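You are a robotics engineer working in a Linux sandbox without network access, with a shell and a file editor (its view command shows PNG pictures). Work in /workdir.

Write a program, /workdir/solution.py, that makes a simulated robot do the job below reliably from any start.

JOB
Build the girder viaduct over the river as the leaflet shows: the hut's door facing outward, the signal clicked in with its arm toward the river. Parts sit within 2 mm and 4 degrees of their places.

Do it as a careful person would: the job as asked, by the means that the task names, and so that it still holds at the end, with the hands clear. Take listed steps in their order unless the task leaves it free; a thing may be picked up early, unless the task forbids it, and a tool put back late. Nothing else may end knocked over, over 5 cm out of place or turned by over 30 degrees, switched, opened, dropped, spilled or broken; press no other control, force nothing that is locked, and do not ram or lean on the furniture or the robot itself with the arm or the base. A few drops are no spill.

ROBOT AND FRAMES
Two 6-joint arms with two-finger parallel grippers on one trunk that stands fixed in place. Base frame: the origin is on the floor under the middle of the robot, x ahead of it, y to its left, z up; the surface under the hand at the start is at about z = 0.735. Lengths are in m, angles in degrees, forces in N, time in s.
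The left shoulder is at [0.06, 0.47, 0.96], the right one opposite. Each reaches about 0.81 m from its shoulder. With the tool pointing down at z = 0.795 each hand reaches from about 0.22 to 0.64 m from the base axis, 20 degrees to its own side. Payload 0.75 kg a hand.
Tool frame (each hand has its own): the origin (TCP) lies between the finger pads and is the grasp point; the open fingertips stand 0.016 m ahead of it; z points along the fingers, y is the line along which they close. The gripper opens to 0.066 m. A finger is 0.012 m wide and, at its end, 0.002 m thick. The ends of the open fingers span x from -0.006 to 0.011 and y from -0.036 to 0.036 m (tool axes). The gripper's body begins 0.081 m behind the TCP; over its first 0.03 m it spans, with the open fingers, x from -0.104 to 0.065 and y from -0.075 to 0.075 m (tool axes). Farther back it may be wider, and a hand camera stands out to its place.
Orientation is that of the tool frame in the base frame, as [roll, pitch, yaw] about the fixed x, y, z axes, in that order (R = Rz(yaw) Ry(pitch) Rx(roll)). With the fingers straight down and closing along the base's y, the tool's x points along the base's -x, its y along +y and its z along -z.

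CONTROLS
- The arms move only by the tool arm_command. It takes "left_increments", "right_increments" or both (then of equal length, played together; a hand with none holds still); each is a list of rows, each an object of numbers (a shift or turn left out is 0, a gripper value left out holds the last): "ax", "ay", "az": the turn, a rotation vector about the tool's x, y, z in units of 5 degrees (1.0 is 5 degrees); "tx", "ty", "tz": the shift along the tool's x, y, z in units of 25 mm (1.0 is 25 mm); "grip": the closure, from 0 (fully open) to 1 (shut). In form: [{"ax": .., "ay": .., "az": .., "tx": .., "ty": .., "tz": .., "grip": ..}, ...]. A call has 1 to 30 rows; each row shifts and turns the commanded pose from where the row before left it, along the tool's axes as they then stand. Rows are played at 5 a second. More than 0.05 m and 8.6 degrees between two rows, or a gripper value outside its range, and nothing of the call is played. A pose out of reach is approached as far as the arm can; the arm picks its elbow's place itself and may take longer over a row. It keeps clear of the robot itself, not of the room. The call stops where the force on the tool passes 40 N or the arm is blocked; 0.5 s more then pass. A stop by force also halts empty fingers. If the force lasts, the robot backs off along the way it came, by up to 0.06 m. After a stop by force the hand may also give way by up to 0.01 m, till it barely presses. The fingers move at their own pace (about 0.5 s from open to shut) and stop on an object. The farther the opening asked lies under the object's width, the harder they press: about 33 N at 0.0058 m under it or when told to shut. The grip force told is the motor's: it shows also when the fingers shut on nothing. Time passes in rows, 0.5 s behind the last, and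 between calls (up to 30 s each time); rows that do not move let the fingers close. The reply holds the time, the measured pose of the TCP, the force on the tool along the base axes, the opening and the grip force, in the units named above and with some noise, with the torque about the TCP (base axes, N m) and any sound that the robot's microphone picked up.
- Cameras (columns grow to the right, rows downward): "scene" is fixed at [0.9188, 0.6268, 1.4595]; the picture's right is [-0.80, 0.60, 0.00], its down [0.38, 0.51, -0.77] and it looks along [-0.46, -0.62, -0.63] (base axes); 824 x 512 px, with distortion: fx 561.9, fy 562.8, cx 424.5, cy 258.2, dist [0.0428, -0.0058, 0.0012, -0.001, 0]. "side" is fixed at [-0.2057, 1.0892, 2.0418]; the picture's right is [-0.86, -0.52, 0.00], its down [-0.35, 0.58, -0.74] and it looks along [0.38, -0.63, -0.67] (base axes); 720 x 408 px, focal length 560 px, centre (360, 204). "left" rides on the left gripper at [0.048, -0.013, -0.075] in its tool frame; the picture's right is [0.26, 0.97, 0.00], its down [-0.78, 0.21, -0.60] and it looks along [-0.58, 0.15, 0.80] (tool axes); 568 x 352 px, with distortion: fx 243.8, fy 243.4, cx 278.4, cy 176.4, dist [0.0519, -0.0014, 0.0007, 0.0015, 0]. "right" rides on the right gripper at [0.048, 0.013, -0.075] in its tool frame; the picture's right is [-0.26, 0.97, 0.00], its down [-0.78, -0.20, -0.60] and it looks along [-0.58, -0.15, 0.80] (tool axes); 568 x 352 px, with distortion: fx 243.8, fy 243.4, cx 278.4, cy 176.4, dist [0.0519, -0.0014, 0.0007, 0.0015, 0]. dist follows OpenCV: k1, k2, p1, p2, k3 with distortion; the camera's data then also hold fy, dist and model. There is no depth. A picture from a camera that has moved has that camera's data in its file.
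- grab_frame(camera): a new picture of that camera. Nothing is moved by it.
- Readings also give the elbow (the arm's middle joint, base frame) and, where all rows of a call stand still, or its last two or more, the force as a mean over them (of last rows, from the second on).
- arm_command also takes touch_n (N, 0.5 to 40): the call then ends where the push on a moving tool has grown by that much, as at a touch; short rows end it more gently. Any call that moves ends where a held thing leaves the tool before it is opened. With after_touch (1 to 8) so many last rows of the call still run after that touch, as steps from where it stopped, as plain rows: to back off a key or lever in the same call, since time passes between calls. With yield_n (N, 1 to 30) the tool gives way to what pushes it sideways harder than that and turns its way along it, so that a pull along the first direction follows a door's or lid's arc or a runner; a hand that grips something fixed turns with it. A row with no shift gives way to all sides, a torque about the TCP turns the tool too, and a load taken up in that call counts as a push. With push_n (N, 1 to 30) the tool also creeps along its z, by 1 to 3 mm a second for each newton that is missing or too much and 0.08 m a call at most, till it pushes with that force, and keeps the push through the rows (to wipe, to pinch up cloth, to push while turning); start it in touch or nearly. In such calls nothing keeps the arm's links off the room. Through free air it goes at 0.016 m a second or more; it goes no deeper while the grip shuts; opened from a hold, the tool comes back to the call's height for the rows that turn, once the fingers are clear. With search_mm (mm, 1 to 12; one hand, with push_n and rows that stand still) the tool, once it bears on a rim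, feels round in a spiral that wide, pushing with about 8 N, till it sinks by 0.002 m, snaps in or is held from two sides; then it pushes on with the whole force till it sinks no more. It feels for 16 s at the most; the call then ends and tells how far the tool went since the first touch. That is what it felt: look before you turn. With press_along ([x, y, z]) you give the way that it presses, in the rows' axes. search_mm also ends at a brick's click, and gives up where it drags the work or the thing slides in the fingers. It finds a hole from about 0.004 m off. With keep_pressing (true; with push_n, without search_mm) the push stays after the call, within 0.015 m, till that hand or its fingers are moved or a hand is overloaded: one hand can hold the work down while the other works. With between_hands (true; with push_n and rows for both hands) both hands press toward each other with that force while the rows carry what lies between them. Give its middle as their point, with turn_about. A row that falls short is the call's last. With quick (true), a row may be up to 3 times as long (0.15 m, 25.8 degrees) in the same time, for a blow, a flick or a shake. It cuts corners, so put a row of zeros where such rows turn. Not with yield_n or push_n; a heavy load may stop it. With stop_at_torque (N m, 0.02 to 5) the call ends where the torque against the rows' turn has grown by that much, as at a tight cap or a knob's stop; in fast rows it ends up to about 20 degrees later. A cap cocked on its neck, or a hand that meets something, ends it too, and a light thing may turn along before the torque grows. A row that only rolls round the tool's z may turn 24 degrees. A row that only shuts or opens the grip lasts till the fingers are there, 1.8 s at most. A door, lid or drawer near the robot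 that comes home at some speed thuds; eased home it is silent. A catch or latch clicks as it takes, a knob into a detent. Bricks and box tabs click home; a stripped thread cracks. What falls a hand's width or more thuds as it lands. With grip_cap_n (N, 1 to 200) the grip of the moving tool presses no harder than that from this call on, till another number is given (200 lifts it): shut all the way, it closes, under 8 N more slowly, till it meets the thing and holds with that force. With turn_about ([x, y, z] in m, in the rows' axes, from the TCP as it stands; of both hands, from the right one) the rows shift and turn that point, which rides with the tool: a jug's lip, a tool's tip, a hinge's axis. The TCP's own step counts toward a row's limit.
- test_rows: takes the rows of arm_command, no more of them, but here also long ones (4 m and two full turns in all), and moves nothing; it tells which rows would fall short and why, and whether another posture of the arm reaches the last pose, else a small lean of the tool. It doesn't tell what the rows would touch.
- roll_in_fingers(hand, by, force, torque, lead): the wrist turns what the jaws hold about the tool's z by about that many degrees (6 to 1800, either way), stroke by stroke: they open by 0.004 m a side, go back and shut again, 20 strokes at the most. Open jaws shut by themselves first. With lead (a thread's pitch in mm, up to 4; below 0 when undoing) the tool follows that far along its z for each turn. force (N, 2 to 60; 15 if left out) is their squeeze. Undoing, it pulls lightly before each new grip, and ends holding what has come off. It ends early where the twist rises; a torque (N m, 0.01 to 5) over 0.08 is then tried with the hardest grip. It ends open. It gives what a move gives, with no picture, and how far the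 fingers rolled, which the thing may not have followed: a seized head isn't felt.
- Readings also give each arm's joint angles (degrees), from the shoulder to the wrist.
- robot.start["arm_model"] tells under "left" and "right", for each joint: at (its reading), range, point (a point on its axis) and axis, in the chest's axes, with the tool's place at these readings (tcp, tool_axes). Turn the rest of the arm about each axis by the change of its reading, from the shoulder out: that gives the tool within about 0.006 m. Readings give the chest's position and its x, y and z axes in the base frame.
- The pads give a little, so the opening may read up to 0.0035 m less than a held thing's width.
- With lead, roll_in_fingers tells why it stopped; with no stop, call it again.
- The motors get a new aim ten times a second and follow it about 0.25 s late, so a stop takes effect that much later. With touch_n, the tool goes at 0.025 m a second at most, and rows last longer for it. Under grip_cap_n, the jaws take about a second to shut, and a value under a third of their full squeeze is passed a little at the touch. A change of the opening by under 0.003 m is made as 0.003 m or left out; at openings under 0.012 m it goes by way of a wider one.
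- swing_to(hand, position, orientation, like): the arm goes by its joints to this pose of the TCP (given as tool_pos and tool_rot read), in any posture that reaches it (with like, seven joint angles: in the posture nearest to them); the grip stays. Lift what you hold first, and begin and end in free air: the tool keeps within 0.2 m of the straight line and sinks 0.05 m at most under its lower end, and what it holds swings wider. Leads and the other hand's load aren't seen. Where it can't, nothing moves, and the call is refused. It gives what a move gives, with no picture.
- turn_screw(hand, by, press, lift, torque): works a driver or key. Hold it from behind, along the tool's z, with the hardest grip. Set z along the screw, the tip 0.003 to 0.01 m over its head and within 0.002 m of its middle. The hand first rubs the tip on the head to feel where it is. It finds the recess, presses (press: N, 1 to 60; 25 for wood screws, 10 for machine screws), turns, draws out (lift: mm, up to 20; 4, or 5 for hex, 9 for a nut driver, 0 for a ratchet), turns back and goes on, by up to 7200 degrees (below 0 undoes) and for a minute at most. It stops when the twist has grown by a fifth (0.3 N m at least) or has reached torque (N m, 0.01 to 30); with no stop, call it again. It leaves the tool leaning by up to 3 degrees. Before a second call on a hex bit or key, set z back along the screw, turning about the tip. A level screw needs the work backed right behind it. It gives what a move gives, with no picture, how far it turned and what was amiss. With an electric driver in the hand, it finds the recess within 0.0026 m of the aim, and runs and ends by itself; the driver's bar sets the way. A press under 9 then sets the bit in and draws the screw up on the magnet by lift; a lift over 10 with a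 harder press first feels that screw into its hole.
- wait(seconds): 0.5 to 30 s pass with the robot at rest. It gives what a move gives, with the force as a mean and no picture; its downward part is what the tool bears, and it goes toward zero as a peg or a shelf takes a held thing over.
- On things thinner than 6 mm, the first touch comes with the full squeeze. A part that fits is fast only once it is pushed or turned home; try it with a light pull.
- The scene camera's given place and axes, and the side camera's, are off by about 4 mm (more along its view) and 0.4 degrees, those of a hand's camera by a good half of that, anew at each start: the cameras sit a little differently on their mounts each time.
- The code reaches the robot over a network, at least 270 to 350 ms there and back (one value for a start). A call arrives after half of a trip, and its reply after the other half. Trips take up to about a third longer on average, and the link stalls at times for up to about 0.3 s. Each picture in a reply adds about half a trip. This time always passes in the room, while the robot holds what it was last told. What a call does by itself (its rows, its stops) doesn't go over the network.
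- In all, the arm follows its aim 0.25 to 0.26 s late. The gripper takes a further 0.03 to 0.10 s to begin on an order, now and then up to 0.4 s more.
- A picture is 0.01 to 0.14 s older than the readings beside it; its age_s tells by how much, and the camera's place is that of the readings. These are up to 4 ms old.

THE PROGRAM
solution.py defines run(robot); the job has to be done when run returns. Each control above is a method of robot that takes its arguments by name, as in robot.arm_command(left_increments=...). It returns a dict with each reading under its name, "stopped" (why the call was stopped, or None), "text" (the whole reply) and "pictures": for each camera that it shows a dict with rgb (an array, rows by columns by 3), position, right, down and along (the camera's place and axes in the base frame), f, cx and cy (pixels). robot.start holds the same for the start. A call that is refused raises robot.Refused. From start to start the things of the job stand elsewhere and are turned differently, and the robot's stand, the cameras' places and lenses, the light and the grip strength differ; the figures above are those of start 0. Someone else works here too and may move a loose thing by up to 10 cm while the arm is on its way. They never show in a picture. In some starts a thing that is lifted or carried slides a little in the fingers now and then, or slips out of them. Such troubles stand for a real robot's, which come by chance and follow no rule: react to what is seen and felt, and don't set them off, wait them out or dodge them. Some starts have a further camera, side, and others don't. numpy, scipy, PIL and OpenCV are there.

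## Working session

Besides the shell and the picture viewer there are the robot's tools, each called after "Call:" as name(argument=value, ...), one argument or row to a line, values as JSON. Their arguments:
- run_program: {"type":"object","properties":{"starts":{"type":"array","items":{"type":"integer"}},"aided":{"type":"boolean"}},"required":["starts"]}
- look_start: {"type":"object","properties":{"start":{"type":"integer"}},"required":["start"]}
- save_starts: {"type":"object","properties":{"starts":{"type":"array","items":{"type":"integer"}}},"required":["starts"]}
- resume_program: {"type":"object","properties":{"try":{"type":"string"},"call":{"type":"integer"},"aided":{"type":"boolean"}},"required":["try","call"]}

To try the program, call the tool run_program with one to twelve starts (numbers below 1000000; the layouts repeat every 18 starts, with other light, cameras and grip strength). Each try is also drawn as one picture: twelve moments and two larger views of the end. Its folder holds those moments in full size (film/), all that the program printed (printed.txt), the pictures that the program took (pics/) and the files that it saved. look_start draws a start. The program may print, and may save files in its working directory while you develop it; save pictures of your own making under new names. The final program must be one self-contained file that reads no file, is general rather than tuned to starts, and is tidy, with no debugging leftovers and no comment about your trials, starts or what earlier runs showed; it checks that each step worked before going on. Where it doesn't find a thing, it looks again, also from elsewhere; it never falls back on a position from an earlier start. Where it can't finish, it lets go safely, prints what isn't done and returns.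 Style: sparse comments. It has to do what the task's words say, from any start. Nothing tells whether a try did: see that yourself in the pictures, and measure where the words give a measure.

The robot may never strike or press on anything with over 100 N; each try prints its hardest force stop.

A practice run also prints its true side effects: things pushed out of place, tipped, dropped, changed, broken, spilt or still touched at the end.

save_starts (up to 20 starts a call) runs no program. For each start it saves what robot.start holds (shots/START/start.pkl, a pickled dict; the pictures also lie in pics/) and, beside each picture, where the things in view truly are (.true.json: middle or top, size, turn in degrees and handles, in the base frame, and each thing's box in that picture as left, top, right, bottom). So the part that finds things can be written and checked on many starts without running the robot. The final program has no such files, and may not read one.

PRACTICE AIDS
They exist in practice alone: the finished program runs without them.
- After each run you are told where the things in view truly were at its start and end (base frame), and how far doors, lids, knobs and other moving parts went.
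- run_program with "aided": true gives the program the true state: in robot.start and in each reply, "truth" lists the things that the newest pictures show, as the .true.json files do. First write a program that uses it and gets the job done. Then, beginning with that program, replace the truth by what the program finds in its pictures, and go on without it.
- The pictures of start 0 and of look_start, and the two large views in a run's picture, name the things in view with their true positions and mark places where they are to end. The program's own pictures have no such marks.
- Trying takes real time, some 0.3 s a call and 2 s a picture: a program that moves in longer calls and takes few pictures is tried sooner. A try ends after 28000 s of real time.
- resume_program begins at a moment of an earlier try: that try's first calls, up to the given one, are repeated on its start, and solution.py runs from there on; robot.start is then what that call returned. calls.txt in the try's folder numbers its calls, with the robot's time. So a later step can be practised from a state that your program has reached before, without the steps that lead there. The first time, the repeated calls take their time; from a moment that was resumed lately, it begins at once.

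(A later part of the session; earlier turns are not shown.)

```bash
cd /workdir; cat src/l_skills.py
```

```text
# ---------------------------------------------------------------- handling a part

SPARE = np.array([0.3, 1.3, 0.8, 0.5, 0.5, 0.6]) * DEG  # more than the play of each joint
AROUND = rot(2, np.arange(12) * 30 * DEG)[:, :, 0]
PECKS = 22
SWERVE = 0.2  # the hand swings outward by this much over the last millimetres down
WALLS = {"short girder": 26, "short deck": 12}  # height of the abutment's wall, past which these have to sink


def sole(kind):
    points = PART_STUDS[kind]
    return points[points[:, 2] < 0.1]


class Fitter(Rig):
    """Takes, passes and sets parts."""

    def glide(self, arm, goal, step=6):
        start = arm.pose()
        d = offset(start, goal)
        count = int(np.linalg.norm(d * (1, 1, 1, 150, 150, 150)) / step) + 2
        self.follow(arm, arm.solve(np.array([nudged(start, d * t) for t in eased(count)])))

    def line_up(self, arm, goal, back, sides):
        """Stops behind the goal and a little aside, so that no joint has to turn back on the way in; gives that side."""
        q = arm.solve(goal)
        starts = arm.solve(np.array([shifted(goal, back + side) for side in sides]))
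        runs, straight = q - starts, q - arm.solve(shifted(goal, back))
        merit = np.where(np.abs(straight) > 0.4 * DEG, runs * np.sign(straight), np.abs(runs))
        k = np.argmax((merit / (0.15, 0.4, 0.6, 1, 0.6, 1))[:, [0, 1, 2, 4]].min(1))
        start, top = starts[k], starts[k] - np.sign(runs[k]) * np.maximum(SPARE, np.abs(runs[k]) * 10 / np.linalg.norm(back))
        rise = max(0, (arm.pose(start) - arm.pose())[:3, 3] @ unit(back))
        clear = arm.solve(shifted(arm.pose(), rise * unit(back)))
        legs = [np.linspace(a, b, 2 + int(np.abs(b - a).max() / (2.5 * DEG)) + 1)[1:] for a, b in ((arm.joints, clear), (clear, top))]
        aims = self.aims_for(arm, np.concatenate(legs[int(rise == 0):] + [np.linspace(top, start, 7)]))
        a, b = forward(aims[-2:])  # the controller saves up small turns: leave it half way between its limits
        centred = inverse(nudged(b, np.r_[0, 0, 0, 0.27 * DEG * unit(offset(a, b)[3:])]))
        self.command(arm, np.insert(aims, -1, centred, 0))
        return sides[k]

    def inch(self, arm, target, point, way=UP):
        """Shifts a point that rides with the tool to the target, above all across the way, turning no main joint back."""
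        miss = target - apply(arm.pose(arm.arrival), point[None])[0]
        A = forward(arm.aim)
        turns = (inverse(shifted(np.array([A] * 3), np.eye(3) / 10)) - arm.aim)[:, :3].T
        moves, weights = np.linalg.inv(turns) * np.sign(arm.drag[:3]), np.eye(3) - 0.65 * np.outer(way, way)
        move = moves @ nnls(weights @ moves, weights @ miss)[0]
        shares = np.linspace(0, 1, 2 + int(np.linalg.norm(move) / 3.5))[1:]
        self.command(arm, np.array([inverse(shifted(A, move * t)) for t in shares]))

    def set_grip(self, arm, width):
        self.command(arm, np.array([arm.aim]), width)

    def check(self, arm, body, mm, deg):
        """Looks at a part that may have moved about this much, also from a spotting hand; tells whether it was seen well."""
        self.world.loosen(body, mm, deg)
        best = 0
        for hand in [arm.hand] + ([self.spotter.hand] if self.spotter else []):
            self.look(hand, body)
            best = max(best, body.support or 0)
        return best >= SURE

    def post(self, arm):
        """Has the other hand watch what this one holds."""
        if not self.spotter:
            self.spotter = self.go_and_see([self.other(arm)], arm.held)
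        return self.spotter

    def watch(self, arm, mm, deg):
        """Makes sure how the held part lies in the fingers."""
        body = arm.held
        if not (self.check(arm, body, mm, deg) or self.post(arm) and self.check(arm, body, 2, 5)):
            body.unwanted = True
            raise Trouble("it is not clear how the %s lies in the hand" % body.kind)

    def idle(self):
        return [arm for arm in self.arms.values() if not arm.held]

    def examine(self, body):
        """Looks at a loose part from close by; counts it as missing unless it shows well."""
        seen = 0
        for _ in range(3):
            arm = self.go_and_see(self.idle(), body) if seen < 2 else None
            if arm:
                seen += self.check(arm, body, *((0.3, 0.5) if seen else (1.5, 2)))
        body.misses = 0
        if not seen:
            self.world.lose(body)

    def verify(self, body, arm=None):
        """Looks whether a built part sits in its place, first from where this arm is; if not, it counts as loose."""
        votes = 0
        for _ in range(4):
            arm = arm or self.go_and_see(self.idle(), body)
            body.misses = 0
            if arm:
                self.look(arm.hand, body)
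                votes += -1 if body.misses else (body.support or 0) >= SURE
            arm = None
            if not -2 < votes < 1:
                break
        LOG("   verified", body.kind, votes)  #dev
        body.misses = 0
        if votes < 0:
            body.step = None
            self.examine(body)

    def open(self, arm, gap):
        self.set_grip(arm, min(arm.width + 2 * gap + 1, OPEN))
        arm.free = False

    def withdraw(self, arm, distance=RUN_UP):
        self.glide(arm, backed(arm.pose(), distance), 5)

    def run_up(self, arm, body, grasp, opening):
        """How far behind a grasp the open fingers have to stop to be well clear of things."""
        backs = RUN_UP + 13 * np.arange(4)
        poses = np.array([backed(grasp, back) for back in backs])
        q, terrain, shape = arm.solve(body.pose @ poses), self.terrain(), probe(arm.hand, opening)
        possible = (leeway(q) > 2 * DEG) & ~self.blocked(arm, q, terrain, shape, 1)
        clear = 1 + 2 * (overlap(body.kind, poses, opening) < -9) + ~self.blocked(arm, q, terrain, shape, 2)
        return backs[np.argmax(possible * clear)]

    def take(self, arm, body, grasp, width, gap):
        """Shuts the fingers on a part, from this pose of the tool on it."""
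        planned, opening = body.pose @ grasp, min(width + 2 * gap, OPEN)
        run = self.run_up(arm, body, grasp, opening)
        self.travel(arm, arm.solve(backed(planned, run)), grip=opening)
        if not self.check(arm, body, 1, 1.5):
            if not body.arm:
                self.world.lose(body)
            raise Trouble("the %s is not where it was" % body.kind)
        goal = body.pose @ grasp
        if np.linalg.norm(offset(planned, goal) * (1, 1, 1, 60, 60, 60)) > 14:
            raise Trouble("the %s has moved" % body.kind)
        try:
            way, near = goal[:3, 2], run - 14
            side = self.line_up(arm, goal, -near * way, 2.2 * AROUND @ goal[:3, :3].T)
            for back in [*np.linspace(near, 5, 1 + int(near / 10))[1:], 0]:
                self.inch(arm, goal[:3, 3] - back * way + back / near * side, np.zeros(3), way)
            miss = (inv(goal) @ arm.pose())[:3, 3]  #dev
            try:
                self.set_grip(arm, 0)
            except Trouble:
                self.set_grip(arm, 0)
            LOG("shut", arm.width, width, miss, run)  #dev
            if not -3.5 < arm.width - width < 1.5 + 0.1 * width or arm.width < 1.5:
                raise Trouble("the fingers did not shut on the " + body.kind)
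        except Trouble:
            self.set_grip(arm, opening)
            self.withdraw(arm, run)
            if body.local is not None:
                self.world.loosen(body, 3, 5)
            raise

    def pick(self, plan):
        (arm, k, _), body = plan.legs[0], plan.body
        grasp = inv(body.pose) @ plan.picks[arm].tools[k]
        self.park(self.other(arm))
        body.failures.append((arm, "take", plan.poses[k]))
        self.take(arm, body, grasp, plan.widths[k], plan.picks[arm].gaps[k])
        body.failures.pop()
        self.world.attach(body, arm, plan.poses[k])
        self.glide(arm, shifted(arm.pose(), 28 * UP), 5)
        self.watch(arm, 0.5, 2)

    def hand_over(self, plan):
        (taker, k, air), body = plan.legs[1], plan.body
        giver = body.arm
        self.park(taker)
        body.failures.append((taker, "pass", plan.poses[k]))
        self.travel(giver, giver.solve(air @ inv(body.local)))
        self.check(giver, body, 1, 3)
        self.take(taker, body, plan.poses[k], plan.widths[k], GAPS[0])
        body.failures.pop()
        self.world.attach(body, taker, plan.poses[k])
        self.open(giver, GAPS[0])
        self.withdraw(giver)
        self.park(giver)
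        self.watch(taker, 0.5, 2)

    def bearers(self, step):
        return [b for b in self.world.parts if b.step in BEARERS.get(step, ())]

    def doubted(self, body, misses):
        """Whether more pictures than these speak against a part, and nothing built rests on it."""
        return body.local is not None and body.misses > misses and not any(body in self.bearers(b.step) for b in self.world.parts)

    def bedding(self, step):
        """How far the parts on which this one will rest stand off their own places."""
        kind, place = LEAFLET[step]
        feet, shifts = apply(self.world.river.pose @ place, sole(kind)) - UP, [np.zeros(3)]
        for body in self.bearers(step):
            if self.doubted(body, 2):
                raise Trouble("the %s under the %s may have been disturbed" % (body.kind, kind))
            seat = self.world.misfit(body, body.step)[1]
            under = feet[depth_in(body.model.solids, apply(inv(seat), feet)) > -2]
            shifts.append((apply(body.pose @ inv(seat), under) - under).mean(0) * (1, 1, 0))
        return np.mean(shifts[1:] or shifts, 0)

    def peck(self, arm, body, place, trim, fresh):
        """Lowers the held part once onto its place, given in the river's frame; tells whether it has gone in."""
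        river, feet = self.world.river, sole(body.kind)
        wall = WALLS.get(body.kind, POCKET_DEPTH)
        sides = 2.6 * AROUND if wall == POCKET_DEPTH else np.array([(-1.4 * np.sign(place[0, 3]), 5 * s, 0) for s in SIDES])

        def miss():
            return offset(river.pose @ place, body.pose)

        def lower(height, aside=0):
            self.inch(arm, (river.pose @ place)[:3, 3] + height * UP + trim + aside, body.local[:3, 3])
            LOG("      ", height, degs(miss()))  #dev

        for _ in range(3):
            goal = shifted(river.pose @ place, POCKET_DEPTH * UP + trim) @ inv(body.local)
            if np.linalg.norm(offset(goal, arm.pose())[3:]) > 12 * DEG or leeway(arm.solve(goal)) < -DEG:
                raise Trouble("the %s has turned in the fingers" % body.kind)
            side = self.line_up(arm, goal, (wall + 7) * UP, sides @ river.pose[:3, :3].T)
            if not fresh:
                self.watch(arm, 0.5, 2.5)
                fresh = True
            LOG("   top", degs(miss()))  #dev
            ends = np.cross(miss()[3:], feet @ body.pose[:3, :3].T)
            if np.abs(ends[:, :2]).max() < 0.3 and np.abs(miss()[3:5]).max() < 0.9 * DEG:
                break
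        for height in sorted({wall + 8.5, wall + 5.5, wall + 2.5, min(wall + 2.5, 20.5), 11.5, 8.5, POCKET_DEPTH}, reverse=True):
            arm.free = height > POCKET_DEPTH
            lower(height, side * (height - POCKET_DEPTH) / (wall + 7))
            if POCKET_DEPTH < height < wall < height + 6:
                self.watch(arm, 0.3, 2)
            if miss()[2] > height + 4 or np.abs(miss()[3:]).max() > 2 * DEG:
                arm.free = False
                return False
        for height in (2.5, 1, 0):
            lower(height)
            if self.snapped and body.kind == "signal":
                return True
            if miss()[2] > 5:
                break
            self.watch(arm, 0.7, 2.5)
            proud = (apply(inv(river.pose) @ body.pose, feet) - apply(place, feet))[:, 2].max()
            LOG("   proud", proud, degs(miss()))  #dev
            if proud < 3.2:
                return body.kind != "signal" or self.click(arm)
            if proud > 5:
                break
        return False

    def click(self, arm):
        """Presses straight down, harder and harder, until the click is heard."""
        rest = arm.joints
        lean = arm.jacobian()[2] / -STIFFNESS
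        for force in range(8, 35, 4):
            if not self.snapped:
                self.command(arm, np.linspace(arm.aim, rest + force * lean, 4)[1:])
                LOG("   press", force, (arm.joints - rest) / DEG, force * lean / DEG, degs(offset(arm.pose(rest), arm.pose())))  #dev
                if np.linalg.norm((arm.pose() - arm.pose(rest))[:2, 3]) > 5:
                    break
        self.command(arm, np.linspace(arm.aim, rest, 5)[1:])
        self.world.jolt()
        return self.snapped

    def seat(self, plan, step):
        world, body, arm = self.world, plan.body, plan.body.arm
        place = inv(world.river.pose) @ plan.end
        wall = WALLS.get(body.kind, POCKET_DEPTH)
        body.failures.append((arm, "set", inv(body.local)))
        self.park(self.other(arm))
        self.travel(arm, arm.solve(shifted(plan.end, (wall + 20) * UP) @ inv(body.local)))
        arm.dip = 25
        self.snapped &= body.kind != "signal"
        trim = SWERVE * unit((arm.base.local[:3, 3] - body.pose[:3, 3]) * (1, 1, 0))
        try:
            self.watch(arm, 1, 3)
            for n in range(PECKS):
                if n == 3:
                    self.glide(arm, shifted(arm.pose(), (wall + 13) * UP), 5)
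                    arm.dip = wall + 20
                    self.post(arm)
                vary = 0.25 * np.sqrt(max(n - 4, 0)) * rot(2, 2.4 * n)[:, 0]
                aim = shifted(place, (self.bedding(step) + vary) @ world.river.pose[:3, :3])
                if self.peck(arm, body, aim, trim, n == 0):
                    break
                miss = offset(world.river.pose @ aim, body.pose)[:3]
                trim = trim - np.clip(miss, -1.2, 1.2) * (1, 1, 0) * (miss[2] < POCKET_DEPTH + 1) / (n + 4)
            else:
                raise Trouble("the %s does not go in" % body.kind)
        except Trouble:
            self.back_off(arm, wall + 20)
            raise
        finally:
            arm.dip = 0
        LOG("IN", body.kind, "after", n + 1, "trim", trim)  #dev
        body.failures.pop()
        self.let_go(arm, plan.gap, world.misfit(body, step)[1], step)
        self.verify(body, arm)
        if body.step is None and (body.local is None or world.misfit(body, step)[0] > 1):
            raise Trouble("the %s does not sit right" % body.kind)
        LOG("   misfit", degs(offset(world.misfit(body, step)[1], body.pose)))  #dev

    def lay_down(self, plan):
        body, arm = plan.body, plan.body.arm
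        self.park(self.other(arm))
        self.travel(arm, arm.solve(shifted(plan.end, 25 * UP) @ inv(body.local)))
        spare = 1.5 if self.check(arm, body, 1, 3) else 6
        self.glide(arm, shifted(plan.end, 10 * UP) @ inv(body.local), 4)
        self.inch(arm, plan.end[:3, 3] + spare * UP, body.local[:3, 3])
        self.let_go(arm, plan.gap, plan.goal)
        if not self.check(arm, body, 1, 1.5):
            self.examine(body)

    def let_go(self, arm, gap, rest, step=None):
        """Leaves the held part, which should come to rest in this pose; it is in doubt until it has been seen there."""
        body, arm.held = arm.held, None
        body.unwanted, body.step, body.misses = False, step, 2
        self.world.put(body, rest, spread(0.3, 0.5), self.world.river)
        self.open(arm, gap)
        self.park(self.other(arm))
        self.withdraw(arm)
```

```bash
cd /workdir; cat src/i_rig.py src/m_main.py
```

```text
# ---------------------------------------------------------------- moving and looking

ROW = ("tx", "ty", "tz", "ax", "ay", "az")
PARKED = np.array([0, -25, 100, 0, 80, 0]) * DEG


class Trouble(Exception):
    """A step could not be done as planned."""


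def eased(count):
    return (1 - np.cos(np.pi * np.arange(1, count + 1) / count)) / 2


def pace(a, b):
    """Rows needed between two postures at a moderate speed."""
    T = forward(a + (b - a) * np.linspace(0, 1, 5)[:, None])
    length = np.linalg.norm(np.diff(T[:, :3, 3], axis=0), axis=1).max()
    angle = np.linalg.norm(logm(np.swapaxes(T[:-1, :3, :3], 1, 2) @ T[1:, :3, :3]), axis=1).max()
    return int(max(4 * length / 18, 4 * angle / (4 * DEG), np.abs(b - a).max() / (6 * DEG))) + 2


def joined(postures):
    return np.concatenate([a + (b - a) * eased(pace(a, b))[:, None] for a, b in zip(postures, postures[1:])])


class Rig:
    """Drives the arms and takes the pictures, keeping the world's estimate up to date."""

    def __init__(self, robot):
        self.robot, self.world = robot, World(robot.start)
        self.arms = self.world.arms
        self.lenses = {hand: View(robot.start["pictures"][hand]) for hand in HANDS}
        self.spotter, self.snapped = None, False
        self.clock = 0
        self.clutter = self.fixtures = np.full(CELLS, TABLE, np.float32)
        self.fixtures[:int(170 / CELL)] = 850  # the robot's own stand
        for arm in self.arms.values():
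            stamp(self.fixtures, COLUMN, frame(None, arm.shoulder))

    def other(self, arm):
        return self.arms[HANDS[arm.hand == "left"]]

    def terrain(self, without=(), extra=()):
        return Terrain(self.clutter, self.world.still_life(without) + list(extra))

    def read(self, reply):
        self.world.read(reply)
        self.clock = reply.get("clock", self.clock)
        heard = str(reply.get("heard"))
        self.snapped = (self.snapped or "snap" in heard or "click" in heard) and "pop" not in heard
        LOG("HEARD", reply["heard"]) if reply.get("heard") else None  #dev
        for arm in self.arms.values():
            if arm.held and arm.width < arm.gripped / 2:
                kind = arm.held.kind
                self.world.lose(arm.held)
                raise Trouble("the %s slipped out of the %s hand" % (kind, arm.hand))

    def command(self, arm, aims, grip=None):
        """Plays these joint aims, one to a row."""
        for first in range(0, len(aims), 30):
            poses = forward(np.r_[[arm.aim], aims[first:first + 30]])
            rows = [dict(zip(ROW, np.r_[D[:3, 3] / 25, logm(D[:3, :3]) / (5 * DEG)].tolist()))
                    for D in inv(poses[:-1]) @ poses[1:]]
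            if grip is not None:
                rows[0]["grip"] = float(np.clip(1 - grip / OPEN, 0, 1))
            try:
                reply = self.robot.arm_command(**{arm.hand + "_increments": rows})
            except self.robot.Refused as refusal:
                raise Trouble("the %s arm refuses: %s" % (arm.hand, refusal))
            why = reply["stopped"] or ("out of reach" if "out of reach" in reply["text"] else None)
            LOG("STOP", arm.hand, why, reply["text"].split("\n")[-1][:150]) if why else None  #dev
            try:
                self.read(reply)
            finally:
                arm.aim, arm.arrival = aims[first:first + 30][-1], arm.joints
                if why:
                    arm.aim, arm.drag = arm.joints, -SAG / STICTION
            if why:
                self.world.jolt()
                raise Trouble("the %s arm stopped: %s" % (arm.hand, why))

    def aims_for(self, arm, postures):
        """Aims that lead through these postures, making up for the friction of each joint that turns back."""
        if arm.free:
            arm.aim = arm.arrival + SAG + STICTION * arm.drag
        aims, arm.free = [], True
        for step, q in zip(np.diff(np.r_[[arm.joints], postures], axis=0), postures):
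            arm.drag = np.clip(arm.drag + np.clip(step / (0.03 * DEG), -1, 1), -1, 1)
            aims.append(q + SAG + STICTION * arm.drag)
        return np.array(aims)

    def follow(self, arm, postures, grip=None):
        self.command(arm, self.aims_for(arm, postures), grip)

    def blocked(self, arm, postures, terrain, shape, extra):
        """For each posture, whether the arm comes nearer to something than the margins, raised by extra, allow."""
        _, fore, _, tool = arm.frames(postures)
        extra = np.broadcast_to(extra, len(postures))[:, None]
        bad = terrain.room(tool, shape[0], shape[1] + extra) < 0
        axis = np.linspace(0, FORE, 6)[:, None] * (1, 0, 0)
        bad |= terrain.room(fore, axis, np.full(6, 5)) < 0
        if arm.held:  # keep it over the table, in case it should fall
            bad |= (apply(inv(self.world.board.pose), tool[:, :3, 3])[:, 1] < -205) & (extra[:, 0] > 2)
        other = self.other(arm)
        theirs = other.solids() + ([(other.held.model, other.held.pose)] if other.held else [])
        theirs = np.concatenate([apply(T, model.solids) for model, T in theirs])
        theirs = np.r_[theirs, theirs - other.dip * UP] if other.dip else theirs
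        mine = np.concatenate([apply(tool, shape[0][::5]), apply(fore, axis)], 1)
        near = ((mine > theirs.min((0, 1)) - 70) & (mine < theirs.max((0, 1)) + 70)).all(2)
        slack = np.full(near.shape, -1e9)
        slack[near] = depth_in(theirs, mine[near])
        slack[:, -6:] += 35
        return bad | (slack.max(1) > -3 - 9 * extra[:, 0])

    def route(self, arm, goal, terrain, shape):
        """The postures of a short way to the goal that keeps well clear of things, and more closely near its ends."""
        ends = arm.pose(np.array([arm.joints, goal]))

        def clear(a, b, most):
            q = a + (b - a) * np.linspace(0, 1, 3 * pace(a, b))[:, None]
            away = np.linalg.norm(arm.pose(q)[:, None, :3, 3] - ends[:, :3, 3], axis=2).min(1)
            extra = np.minimum(np.searchsorted((14, 30, 55), away), most)
            return not self.blocked(arm, q[away > 5], terrain, shape, extra[away > 5]).any()

        def exits(q, T, most):
            inward = unit((arm.base.local[:3, 3] - T[:3, 3]) * (1, 1, 0))
            moves = [h * UP + d * inward - b * T[:3, 2] for h in (0, 25, 55, 100, 160, 240)
                     for d, b in ((0, 0), (0, 45), (70, 0), (160, 0))][1:]
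            postures = np.clip(arm.solve(np.array([shifted(T, m) for m in moves])), LOWEST, HIGHEST)
            return [q] + [p for p in postures if clear(q, p, most)]

        for most in (3, 2, 1, 0):
            if clear(arm.joints, goal, most):
                return [arm.joints, goal]
            pairs = list(itertools.product(exits(arm.joints, ends[0], most), exits(goal, ends[1], most)))
            ways = np.array([(arm.joints, a, b, goal) for a, b in pairs])
            lengths = np.linalg.norm(np.diff(arm.pose(ways)[..., :3, 3], axis=1), axis=2).sum(1)
            for way in ways[np.argsort(lengths)]:
                if clear(way[1], way[2], most):
                    return [q for k, q in enumerate(way) if k == 0 or (q != way[k - 1]).any()]
        return None

    def back_off(self, arm, distance):
        T = arm.pose()
        way = distance * (UP if arm.held else unit(0.3 * UP - T[:3, 2]))
        postures = arm.solve(np.array([shifted(T, way * t) for t in eased(2 + int(distance / 5))]))
        self.follow(arm, np.clip(postures, np.minimum(LOWEST, arm.joints), np.maximum(HIGHEST, arm.joints)))

    def travel(self, arm, goal, terrain=None, grip=None):
        terrain = terrain or self.terrain()
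        shape = probe(arm.hand, arm.width if grip is None else grip, arm.held and (arm.held.kind, arm.held.local))
        way = self.route(arm, goal, terrain, shape)
        if not way and self.blocked(arm, arm.joints[None], terrain, shape, 1)[0]:
            self.back_off(arm, 35)
            way = self.route(arm, goal, terrain, shape)
        if not way:
            raise Trouble("no free way for the %s arm" % arm.hand)
        self.follow(arm, joined(way), grip)

    def park(self, arm):
        if arm is self.spotter:
            self.spotter = None
        if np.abs(arm.joints - PARKED).max() > 8 * DEG:
            self.travel(arm, PARKED)

    def picture(self, camera):
        self.read(self.robot.wait(seconds=0.5))
        return View(self.robot.grab_frame(camera=camera)["pictures"][camera])

    def look(self, camera, focus=None):
        view = self.picture(camera)
        before = inv(focus.arm.pose() if focus.arm else self.world.river.pose) @ focus.pose if focus else None  #dev
        view.camera, view.share = camera, self.world.observe(view, camera, focus)
        LOG("look", camera, view.share, *((focus.kind, focus.support, "moved", degs(offset(before, inv(focus.arm.pose() if focus.arm else self.world.river.pose) @ focus.pose))) if focus else ()), [(b.kind, round(float(b.support), 2)) for b in self.world.parts if b.local is not None and b.support is not None and b.support < 0.42] or "")  #dev
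        SHOW(self.world, view)  #dev
        if focus:
            focus.eyes = [view.pose[:3, 3]] + focus.eyes[:2]
        view.arms = self.world.moving(camera)
        view.joints = self.arms[camera].joints if camera in HANDS else None
        return view

    def restate(self, view):
        """Brings an older picture's pose up to what is now known of its camera and arm."""
        camera, old = self.world.cameras[view.camera], view.pose
        view.pose = camera.arm.pose(view.joints) @ camera.local if camera.arm else camera.pose
        if camera.arm:
            view.arms = [(model, view.pose @ inv(old) @ T) for model, T in view.arms]

    def viewpoints(self, arm, focus, distance, elevations, terrain, extra=3):
        """Free postures in which the hand's camera has the focus in the half of its picture that the fingers leave clear."""
        turn, dip, spin = np.array(list(itertools.product(range(0, 360, 20), elevations, range(0, 360, 30)))).T * DEG
        R = rot(2, turn) @ rot(1, np.pi / 2 + dip) @ rot(2, spin)
        q = arm.solve(frame(R @ rot(0, -15 * DEG), focus - distance * R[:, :, 2]) @ inv(arm.camera.local))
        q = q[(leeway(q) > 4 * DEG) & (np.abs(q[:, 3]) < 100 * DEG)]
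        return q[~self.blocked(arm, q, terrain, probe(arm.hand, arm.width), extra)] if len(q) else q

    def sightlines(self, arm, postures, points):
        """For each posture and point: pixels to the millimetre, zero if out of sight, and the direction of the look."""
        cameras = arm.pose(postures) @ arm.camera.local
        local = apply(inv(cameras), points)
        x, y = np.moveaxis(local[..., :2] / np.maximum(local[..., 2:], 1), -1, 0)
        shown = (np.abs(x) < 1) & (np.abs(y) < 0.62) & ((y < -0.08) | (np.abs(x) > 0.62))
        lines = points - cameras[:, None, :3, 3]
        return shown * 244 / np.linalg.norm(lines, axis=2), unit(lines)

    def vantages(self, arm, body, terrain):
        """Postures for a look at this part, each with the doubt that would be left after it."""
        world, view = self.world, self.lenses[arm.hand]
        focus = apply(body.pose, body.model.middle[None] * (1, 1, 0.6))[0]
        postures = np.concatenate([self.viewpoints(arm, focus, distance, (20, 35, 55), terrain) for distance in (150, 210, 280)])
        A = world.relative(body, world.river)
        known = np.linalg.inv(4 * A @ world.P @ A.T + spread(0.1, 0.1) * (1 if body.step is None else 100))
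        earlier = unit(np.reshape(body.eyes, (-1, 3)) - focus)
        scenery, options = world.still_life() + world.moving(arm.hand), []
        for q in postures[world.rng.permutation(len(postures))[:50]]:
            view.pose = arm.pose(q) @ arm.camera.local
            edges = Edges(Stage(view, scenery), body.model, body.pose)
            if edges.contrast.sum() > 2 * ENOUGH:
                J = edges.jacobian
                left = np.linalg.inv(known + J.T @ (J * edges.precision(0.7 * edges.contrast, 0.8)[:, None]))
                stale = np.exp((earlier @ unit(view.pose[:3, 3] - focus) - 1) / 0.1).sum()
                options.append((np.diag(left) @ (1, 1, 1, 900, 900, 900) * (1 + stale + 0.05 * np.abs(q - arm.joints).sum()), arm, q))
        return options

    def go_and_see(self, arms, body):
        """Takes one of these hands to where it sees this part well; gives that arm, if any can."""
        terrain = self.terrain()
        options = [option for arm in arms for option in self.vantages(arm, body, terrain)]
        for _, arm, q in sorted(options, key=lambda option: option[0])[:4]:
            if self.route(arm, q, terrain, probe(arm.hand, arm.width)):
                self.travel(arm, q, terrain)
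                return arm
        return None


# ---------------------------------------------------------------- the job

PATIENCE = 7000  # seconds


class Builder(Fitter):
    """Finds the kit and builds it up, step by step."""

    def overhead(self):
        """The free space if anything might stand anywhere."""
        terrain = self.terrain()
        terrain.layers = np.maximum(terrain.layers, MAT + 125)
        return terrain

    def rise(self, arm, terrain):
        """Takes a hand up by the shortest way into the free space of this terrain."""
        shape, T = probe(arm.hand, arm.width), arm.pose()
        inward = unit((arm.base.local[:3, 3] - T[:3, 3]) * (1, 1, 0))
        moves = sorted((h * UP + d * inward for h in range(0, 300, 30) for d in (0, 50, 110)), key=np.linalg.norm)
        postures = np.clip(arm.solve(np.array([shifted(T, move) for move in moves])), LOWEST, HIGHEST)
        postures = postures[~self.blocked(arm, postures, terrain, shape, 1)]
        if not len(postures) or np.abs(postures[0] - arm.joints).max() > DEG:
            self.travel(arm, postures[0] if len(postures) else PARKED)

    def survey(self, points, count):
        """Pictures from above that show these points from several sides."""
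        rng, terrain = self.world.rng, self.overhead()
        options = []
        for arm in self.arms.values():
            self.rise(arm, terrain)
            spots = points[rng.permutation(len(points))[:min(24, 2 * count)]]
            q = np.concatenate([self.viewpoints(arm, spot, rng.uniform(250, 285) / np.sin(dip * DEG), [dip], terrain)
                                for spot in spots for dip in (55, 75)])
            q = q[rng.permutation(len(q))[:700]]
            sharp, lines = self.sightlines(arm, q, points)
            options += [(arm, *option) for option in zip(q, np.minimum(sharp / 0.75, 1) ** 2, lines)]
        if not options:
            return []
        sharp, lines = (np.array([option[k] for option in options], np.float32) for k in (2, 3))
        need, chosen = np.ones_like(sharp), []
        for _ in range(count):
            k = np.argmax((sharp * need).sum(1))
            chosen.append(options[k][:2])
            alike = np.exp(((lines * lines[k]).sum(2) - 1) / 0.15)
            need *= 1 - sharp[k] * (0.55 + 0.42 * alike)
        views = []
        for arm in self.arms.values():
            todo = [q for owner, q in chosen if owner is arm]
            if todo:
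                self.park(self.other(arm))
            while todo:
                k = np.argmin([np.abs(q - arm.joints).sum() for q in todo])
                self.travel(arm, todo.pop(k), terrain, grip=14)
                views.append(self.look(arm.hand))
        return views

    def missing(self):
        return [b for b in self.world.parts if b.local is None]

    def loose(self):
        return [b for b in self.world.parts if b.local is not None and b.step is None]

    def held(self):
        return next((b for b in self.world.parts if b.arm), None)

    def open_steps(self):
        return sorted(set(range(len(LEAFLET))) - {b.step for b in self.world.parts})

    def search(self, centre=None, radius=130):
        """Looks for the missing parts around a place, or all over the table."""
        world = self.world
        local = grid(np.arange(-490, 491, 28), np.arange(-230, 181, 28), 0).reshape(-1, 3)
        points = apply(world.river.pose, local[(local[:, 1] < 116) | (np.abs(local[:, 0]) > 210)])
        if centre is not None:
            distance = np.linalg.norm((points - centre)[:, :2], axis=1)
            points = points[distance < distance.min() + radius]
        views = self.survey(points, 14 if centre is None else 4)
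        if centre is None:
            for arm in self.arms.values():
                self.park(arm)
        views.append(self.look("scene"))
        low, high = points.min(0)[:2] - 20, points.max(0)[:2] + 20
        for sure, again in ((0.7, False), (0.62, False), (0.56, True)):
            if again and doubtful:
                views += self.survey(np.array([fit.pose[:3, 3] for fit in doubtful]), 1 + 2 * min(len(doubtful), 3))
            elif again:
                break
            for view in views:
                self.restate(view)
            doubtful = find_parts(world, views, self.terrain(), low, high, sure)
            LOG("search", centre, sure, "missing", [b.kind for b in self.missing()], [(f.kind, round(float(f.support), 2)) for f in doubtful])  #dev
            if not self.missing():
                break
        if centre is None:
            self.clutter = np.maximum(self.fixtures, strange_things(world, views))
            cv2.imwrite("clutter.png", np.uint8(np.clip((self.terrain().bare - 725) * 2.5, 0, 255))[::-1, ::-1])  #dev

    def get_bearings(self):
        world = self.world
        views = {camera: View(picture) for camera, picture in self.robot.start["pictures"].items()}
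        for hand in HANDS:
            world.track(views[hand], hand, world.jaws[hand])
        for turn in (0, 30, 55, None):
            if lock_on_river(world, views):
                break
            if turn is None:
                raise Trouble("the river scene is nowhere to be seen")
            for side, arm in zip(SIDES, self.arms.values()):
                self.rise(arm, self.overhead())
                self.travel(arm, PARKED + np.array([side * turn, 0, -20, 0, 15, 0]) * DEG, self.overhead())
            views = {camera: self.picture(camera) for camera in views}
        for camera, view in views.items():
            world.observe(view, camera)
        self.search()

    def take_stock(self):
        """Follows up on parts that seem to have moved, and brings the list of what is built up to date."""
        world = self.world
        for body in world.parts[::-1]:
            if body.step is not None and self.doubted(body, 2 if self.held() else 1):
                LOG("suspect", body.kind, body.step, body.misses)  #dev
                self.verify(body)
            elif body.step is None and not self.held() and self.doubted(body, 1):
                LOG("suspect", body.kind, body.step, body.misses)  #dev
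                self.examine(body)
        for body in self.missing():
            if body.local is None and body.last is not None and not self.held():
                centre, body.last = body.last, None
                self.search(centre)
        for step, (kind, _) in enumerate(LEAFLET):
            borne = len(self.bearers(step)) == len(BEARERS.get(step, ()))
            for body in world.parts:
                if body.step == step and not borne:
                    body.step = None
            for body in self.loose():
                fast = not body.arm and (kind != "signal" or self.snapped)
                if body.kind == kind and borne and fast and step in self.open_steps() and world.misfit(body, step)[0] < 1:
                    body.step = step

    def covering(self, kind, pose, margin, others):
        """The highest of these parts that stands on or over a part in this pose, or within the margin of it."""
        points = apply(pose, PART_STUDS[kind])
        for other in sorted(others, key=lambda b: -b.pose[2, 3]):
            d = apply(other.pose, PART_STUDS[other.kind])[:, None] - points
            if ((np.linalg.norm(d[..., :2], axis=2) < margin) & (d[..., 2] > 0)).any():
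                return other
        return None

    def clearings(self, body):
        """Some poses in which this part could be left on the mat, away from the others."""
        world, terrain = self.world, self.terrain([body])
        spots = apply(world.river.pose, grid(np.arange(-340, 341, 20), np.arange(-180, 81, 20), 0).reshape(-1, 3))
        rests = [rest for rest, tipping in RESTS[body.kind] if tipping > 12 * DEG]
        poses = frame(rot(2, world.rng.uniform(0, 2 * np.pi, 2000)), spots[world.rng.integers(len(spots), size=2000)])
        poses = poses @ np.array(rests)[world.rng.integers(len(rests), size=2000) * (world.rng.random(2000) < 0.5)]
        points = apply(poses, PART_STUDS[body.kind])
        margin = (terrain.layers[(slice(None), *terrain.cells(points))].max(2) < MAT + 2).sum(0)
        margin[np.abs(terrain.bare[terrain.cells(points)] - MAT).max(1) > 2] = 0
        order = np.argsort(np.linalg.norm(poses[:, :3, 3] - body.pose[:3, 3], axis=1) - 200 * np.minimum(margin, 5))
        return poses[order[margin[order] > 2][:150:5]]

    def carry_on(self, plan, finish):
        """Does the next leg of a plan."""
        LOG("PLAN", self.open_steps()[:1], plan.body.kind, "aside" * plan.body.unwanted, DESC(plan))  #dev
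        if not plan.legs:
            raise Trouble("there is no way to move the " + plan.body.kind)
        if not plan.body.arm:
            self.pick(plan)
        elif len(plan.legs) > 1:
            self.hand_over(plan)
        else:
            finish(plan)

    def clear_away(self, body):
        body.unwanted = True
        self.carry_on(Plan(self, body, self.clearings(body), self.terrain([body]), 1), self.lay_down)

    def advance(self, step):
        """Does the next thing that this step of the leaflet needs."""
        kind, place = LEAFLET[step]
        goals, held = self.world.river.pose @ place @ TWINS[kind], self.held()
        if held and (held.unwanted or held.kind != kind or len(held.failures) > 2 + held.excused):
            held.excused = len(held.failures)
            return self.clear_away(held)
        bodies = [held] if held else [b for b in self.loose() if b.kind == kind]
        if not bodies:
            self.search()
            raise Trouble("no %s was in sight" % kind)
        squatter = self.covering(kind, goals[0], 11, [b for b in self.loose() if not b.arm])
        if squatter and (held or squatter.kind != kind):
            return self.clear_away(held or self.uppermost(squatter))
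        bodies.sort(key=lambda b: -(inv(self.world.river.pose) @ b.pose)[0, 3] * np.sign(place[0, 3]))
        plans = []
        for body in [squatter] if squatter else bodies:
            if all(plan.cost > PASS for plan in plans):
                plans.append(Plan(self, body, goals, self.terrain([body])))
        plan = min(plans, key=lambda p: p.cost)
        if not held and self.uppermost(plan.body) is not plan.body:
            return self.clear_away(self.uppermost(plan.body))
        if not plan.legs:
            return self.clear_away(held or self.hindrance(plan.body, goals))
        plan.body.unwanted = False
        self.carry_on(plan, lambda last: self.seat(last, step))
        DUMP("s%d" % (step + 1), self) if plan.body.step == step else None  #dev

    def uppermost(self, body):
        """This part, or the topmost of the loose ones that lie on it."""
        higher = [b for b in self.loose() if apply(b.pose, FILLING[b.kind])[:, 2].mean() > apply(body.pose, FILLING[body.kind])[:, 2].mean() + 2]
        top = self.covering(body.kind, body.pose, 3, higher)
        return self.uppermost(top) if top else body

    def hindrance(self, body, goals):
        """A neighbour without which this part could be brought to its goal, else the part itself."""
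        others = [b for b in self.loose() if b is not body]
        others.sort(key=lambda b: min(np.linalg.norm((b.pose - T)[:2, 3]) for T in (body.pose, goals[0])))
        return next((b for b in others[:3] if Plan(self, body, goals, self.terrain([body, b]), 2).legs), body)

    def inspect(self):
        """Looks the finished work over."""
        parts = self.world.parts
        self.survey(np.array([body.pose[:3, 3] for body in parts]), 4)
        LOG("INSPECT", [round(float(self.world.misfit(b, b.step)[0]), 1) for b in parts], [b.misses for b in parts])  #dev
        for body in parts:
            body.misses *= 2
        self.take_stock()

    def build(self):
        setbacks = np.zeros(len(LEAFLET) + 1)
        while setbacks.max() < 12 and self.clock < PATIENCE:
            try:
                self.take_stock()
                if not self.open_steps():
                    self.inspect()
                if not self.open_steps():
                    return
                setbacks[self.open_steps()[0]] += 0.2
                self.advance(self.open_steps()[0])
            except Exception as trouble:
                print("Trying again:", trouble)
                LOG("TROUBLE", trouble if isinstance(trouble, Trouble) else "BUG " + traceback.format_exc())  #dev
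                setbacks[(self.open_steps() + [-1])[0]] += 1

    def knock_off(self):
        """Puts down what is still held and takes the hands away."""
        for _ in range(10):
            try:
                if self.held():
                    self.clear_away(self.held())
                    continue
                for arm in self.arms.values():
                    self.park(arm)
                return
            except Exception as trouble:
                print("While clearing up:", trouble)


def run(robot):
    builder = Builder(robot)
    try:
        builder.get_bearings()
        DUMP("s0", builder)  #dev
        builder.build()
    except Trouble as trouble:
        print("Stopped:", trouble)
    builder.knock_off()
    left = [LEAFLET[step][0] for step in builder.open_steps()]
    print("Not built in: " + ", ".join(left) if left else "The viaduct is built.")
```

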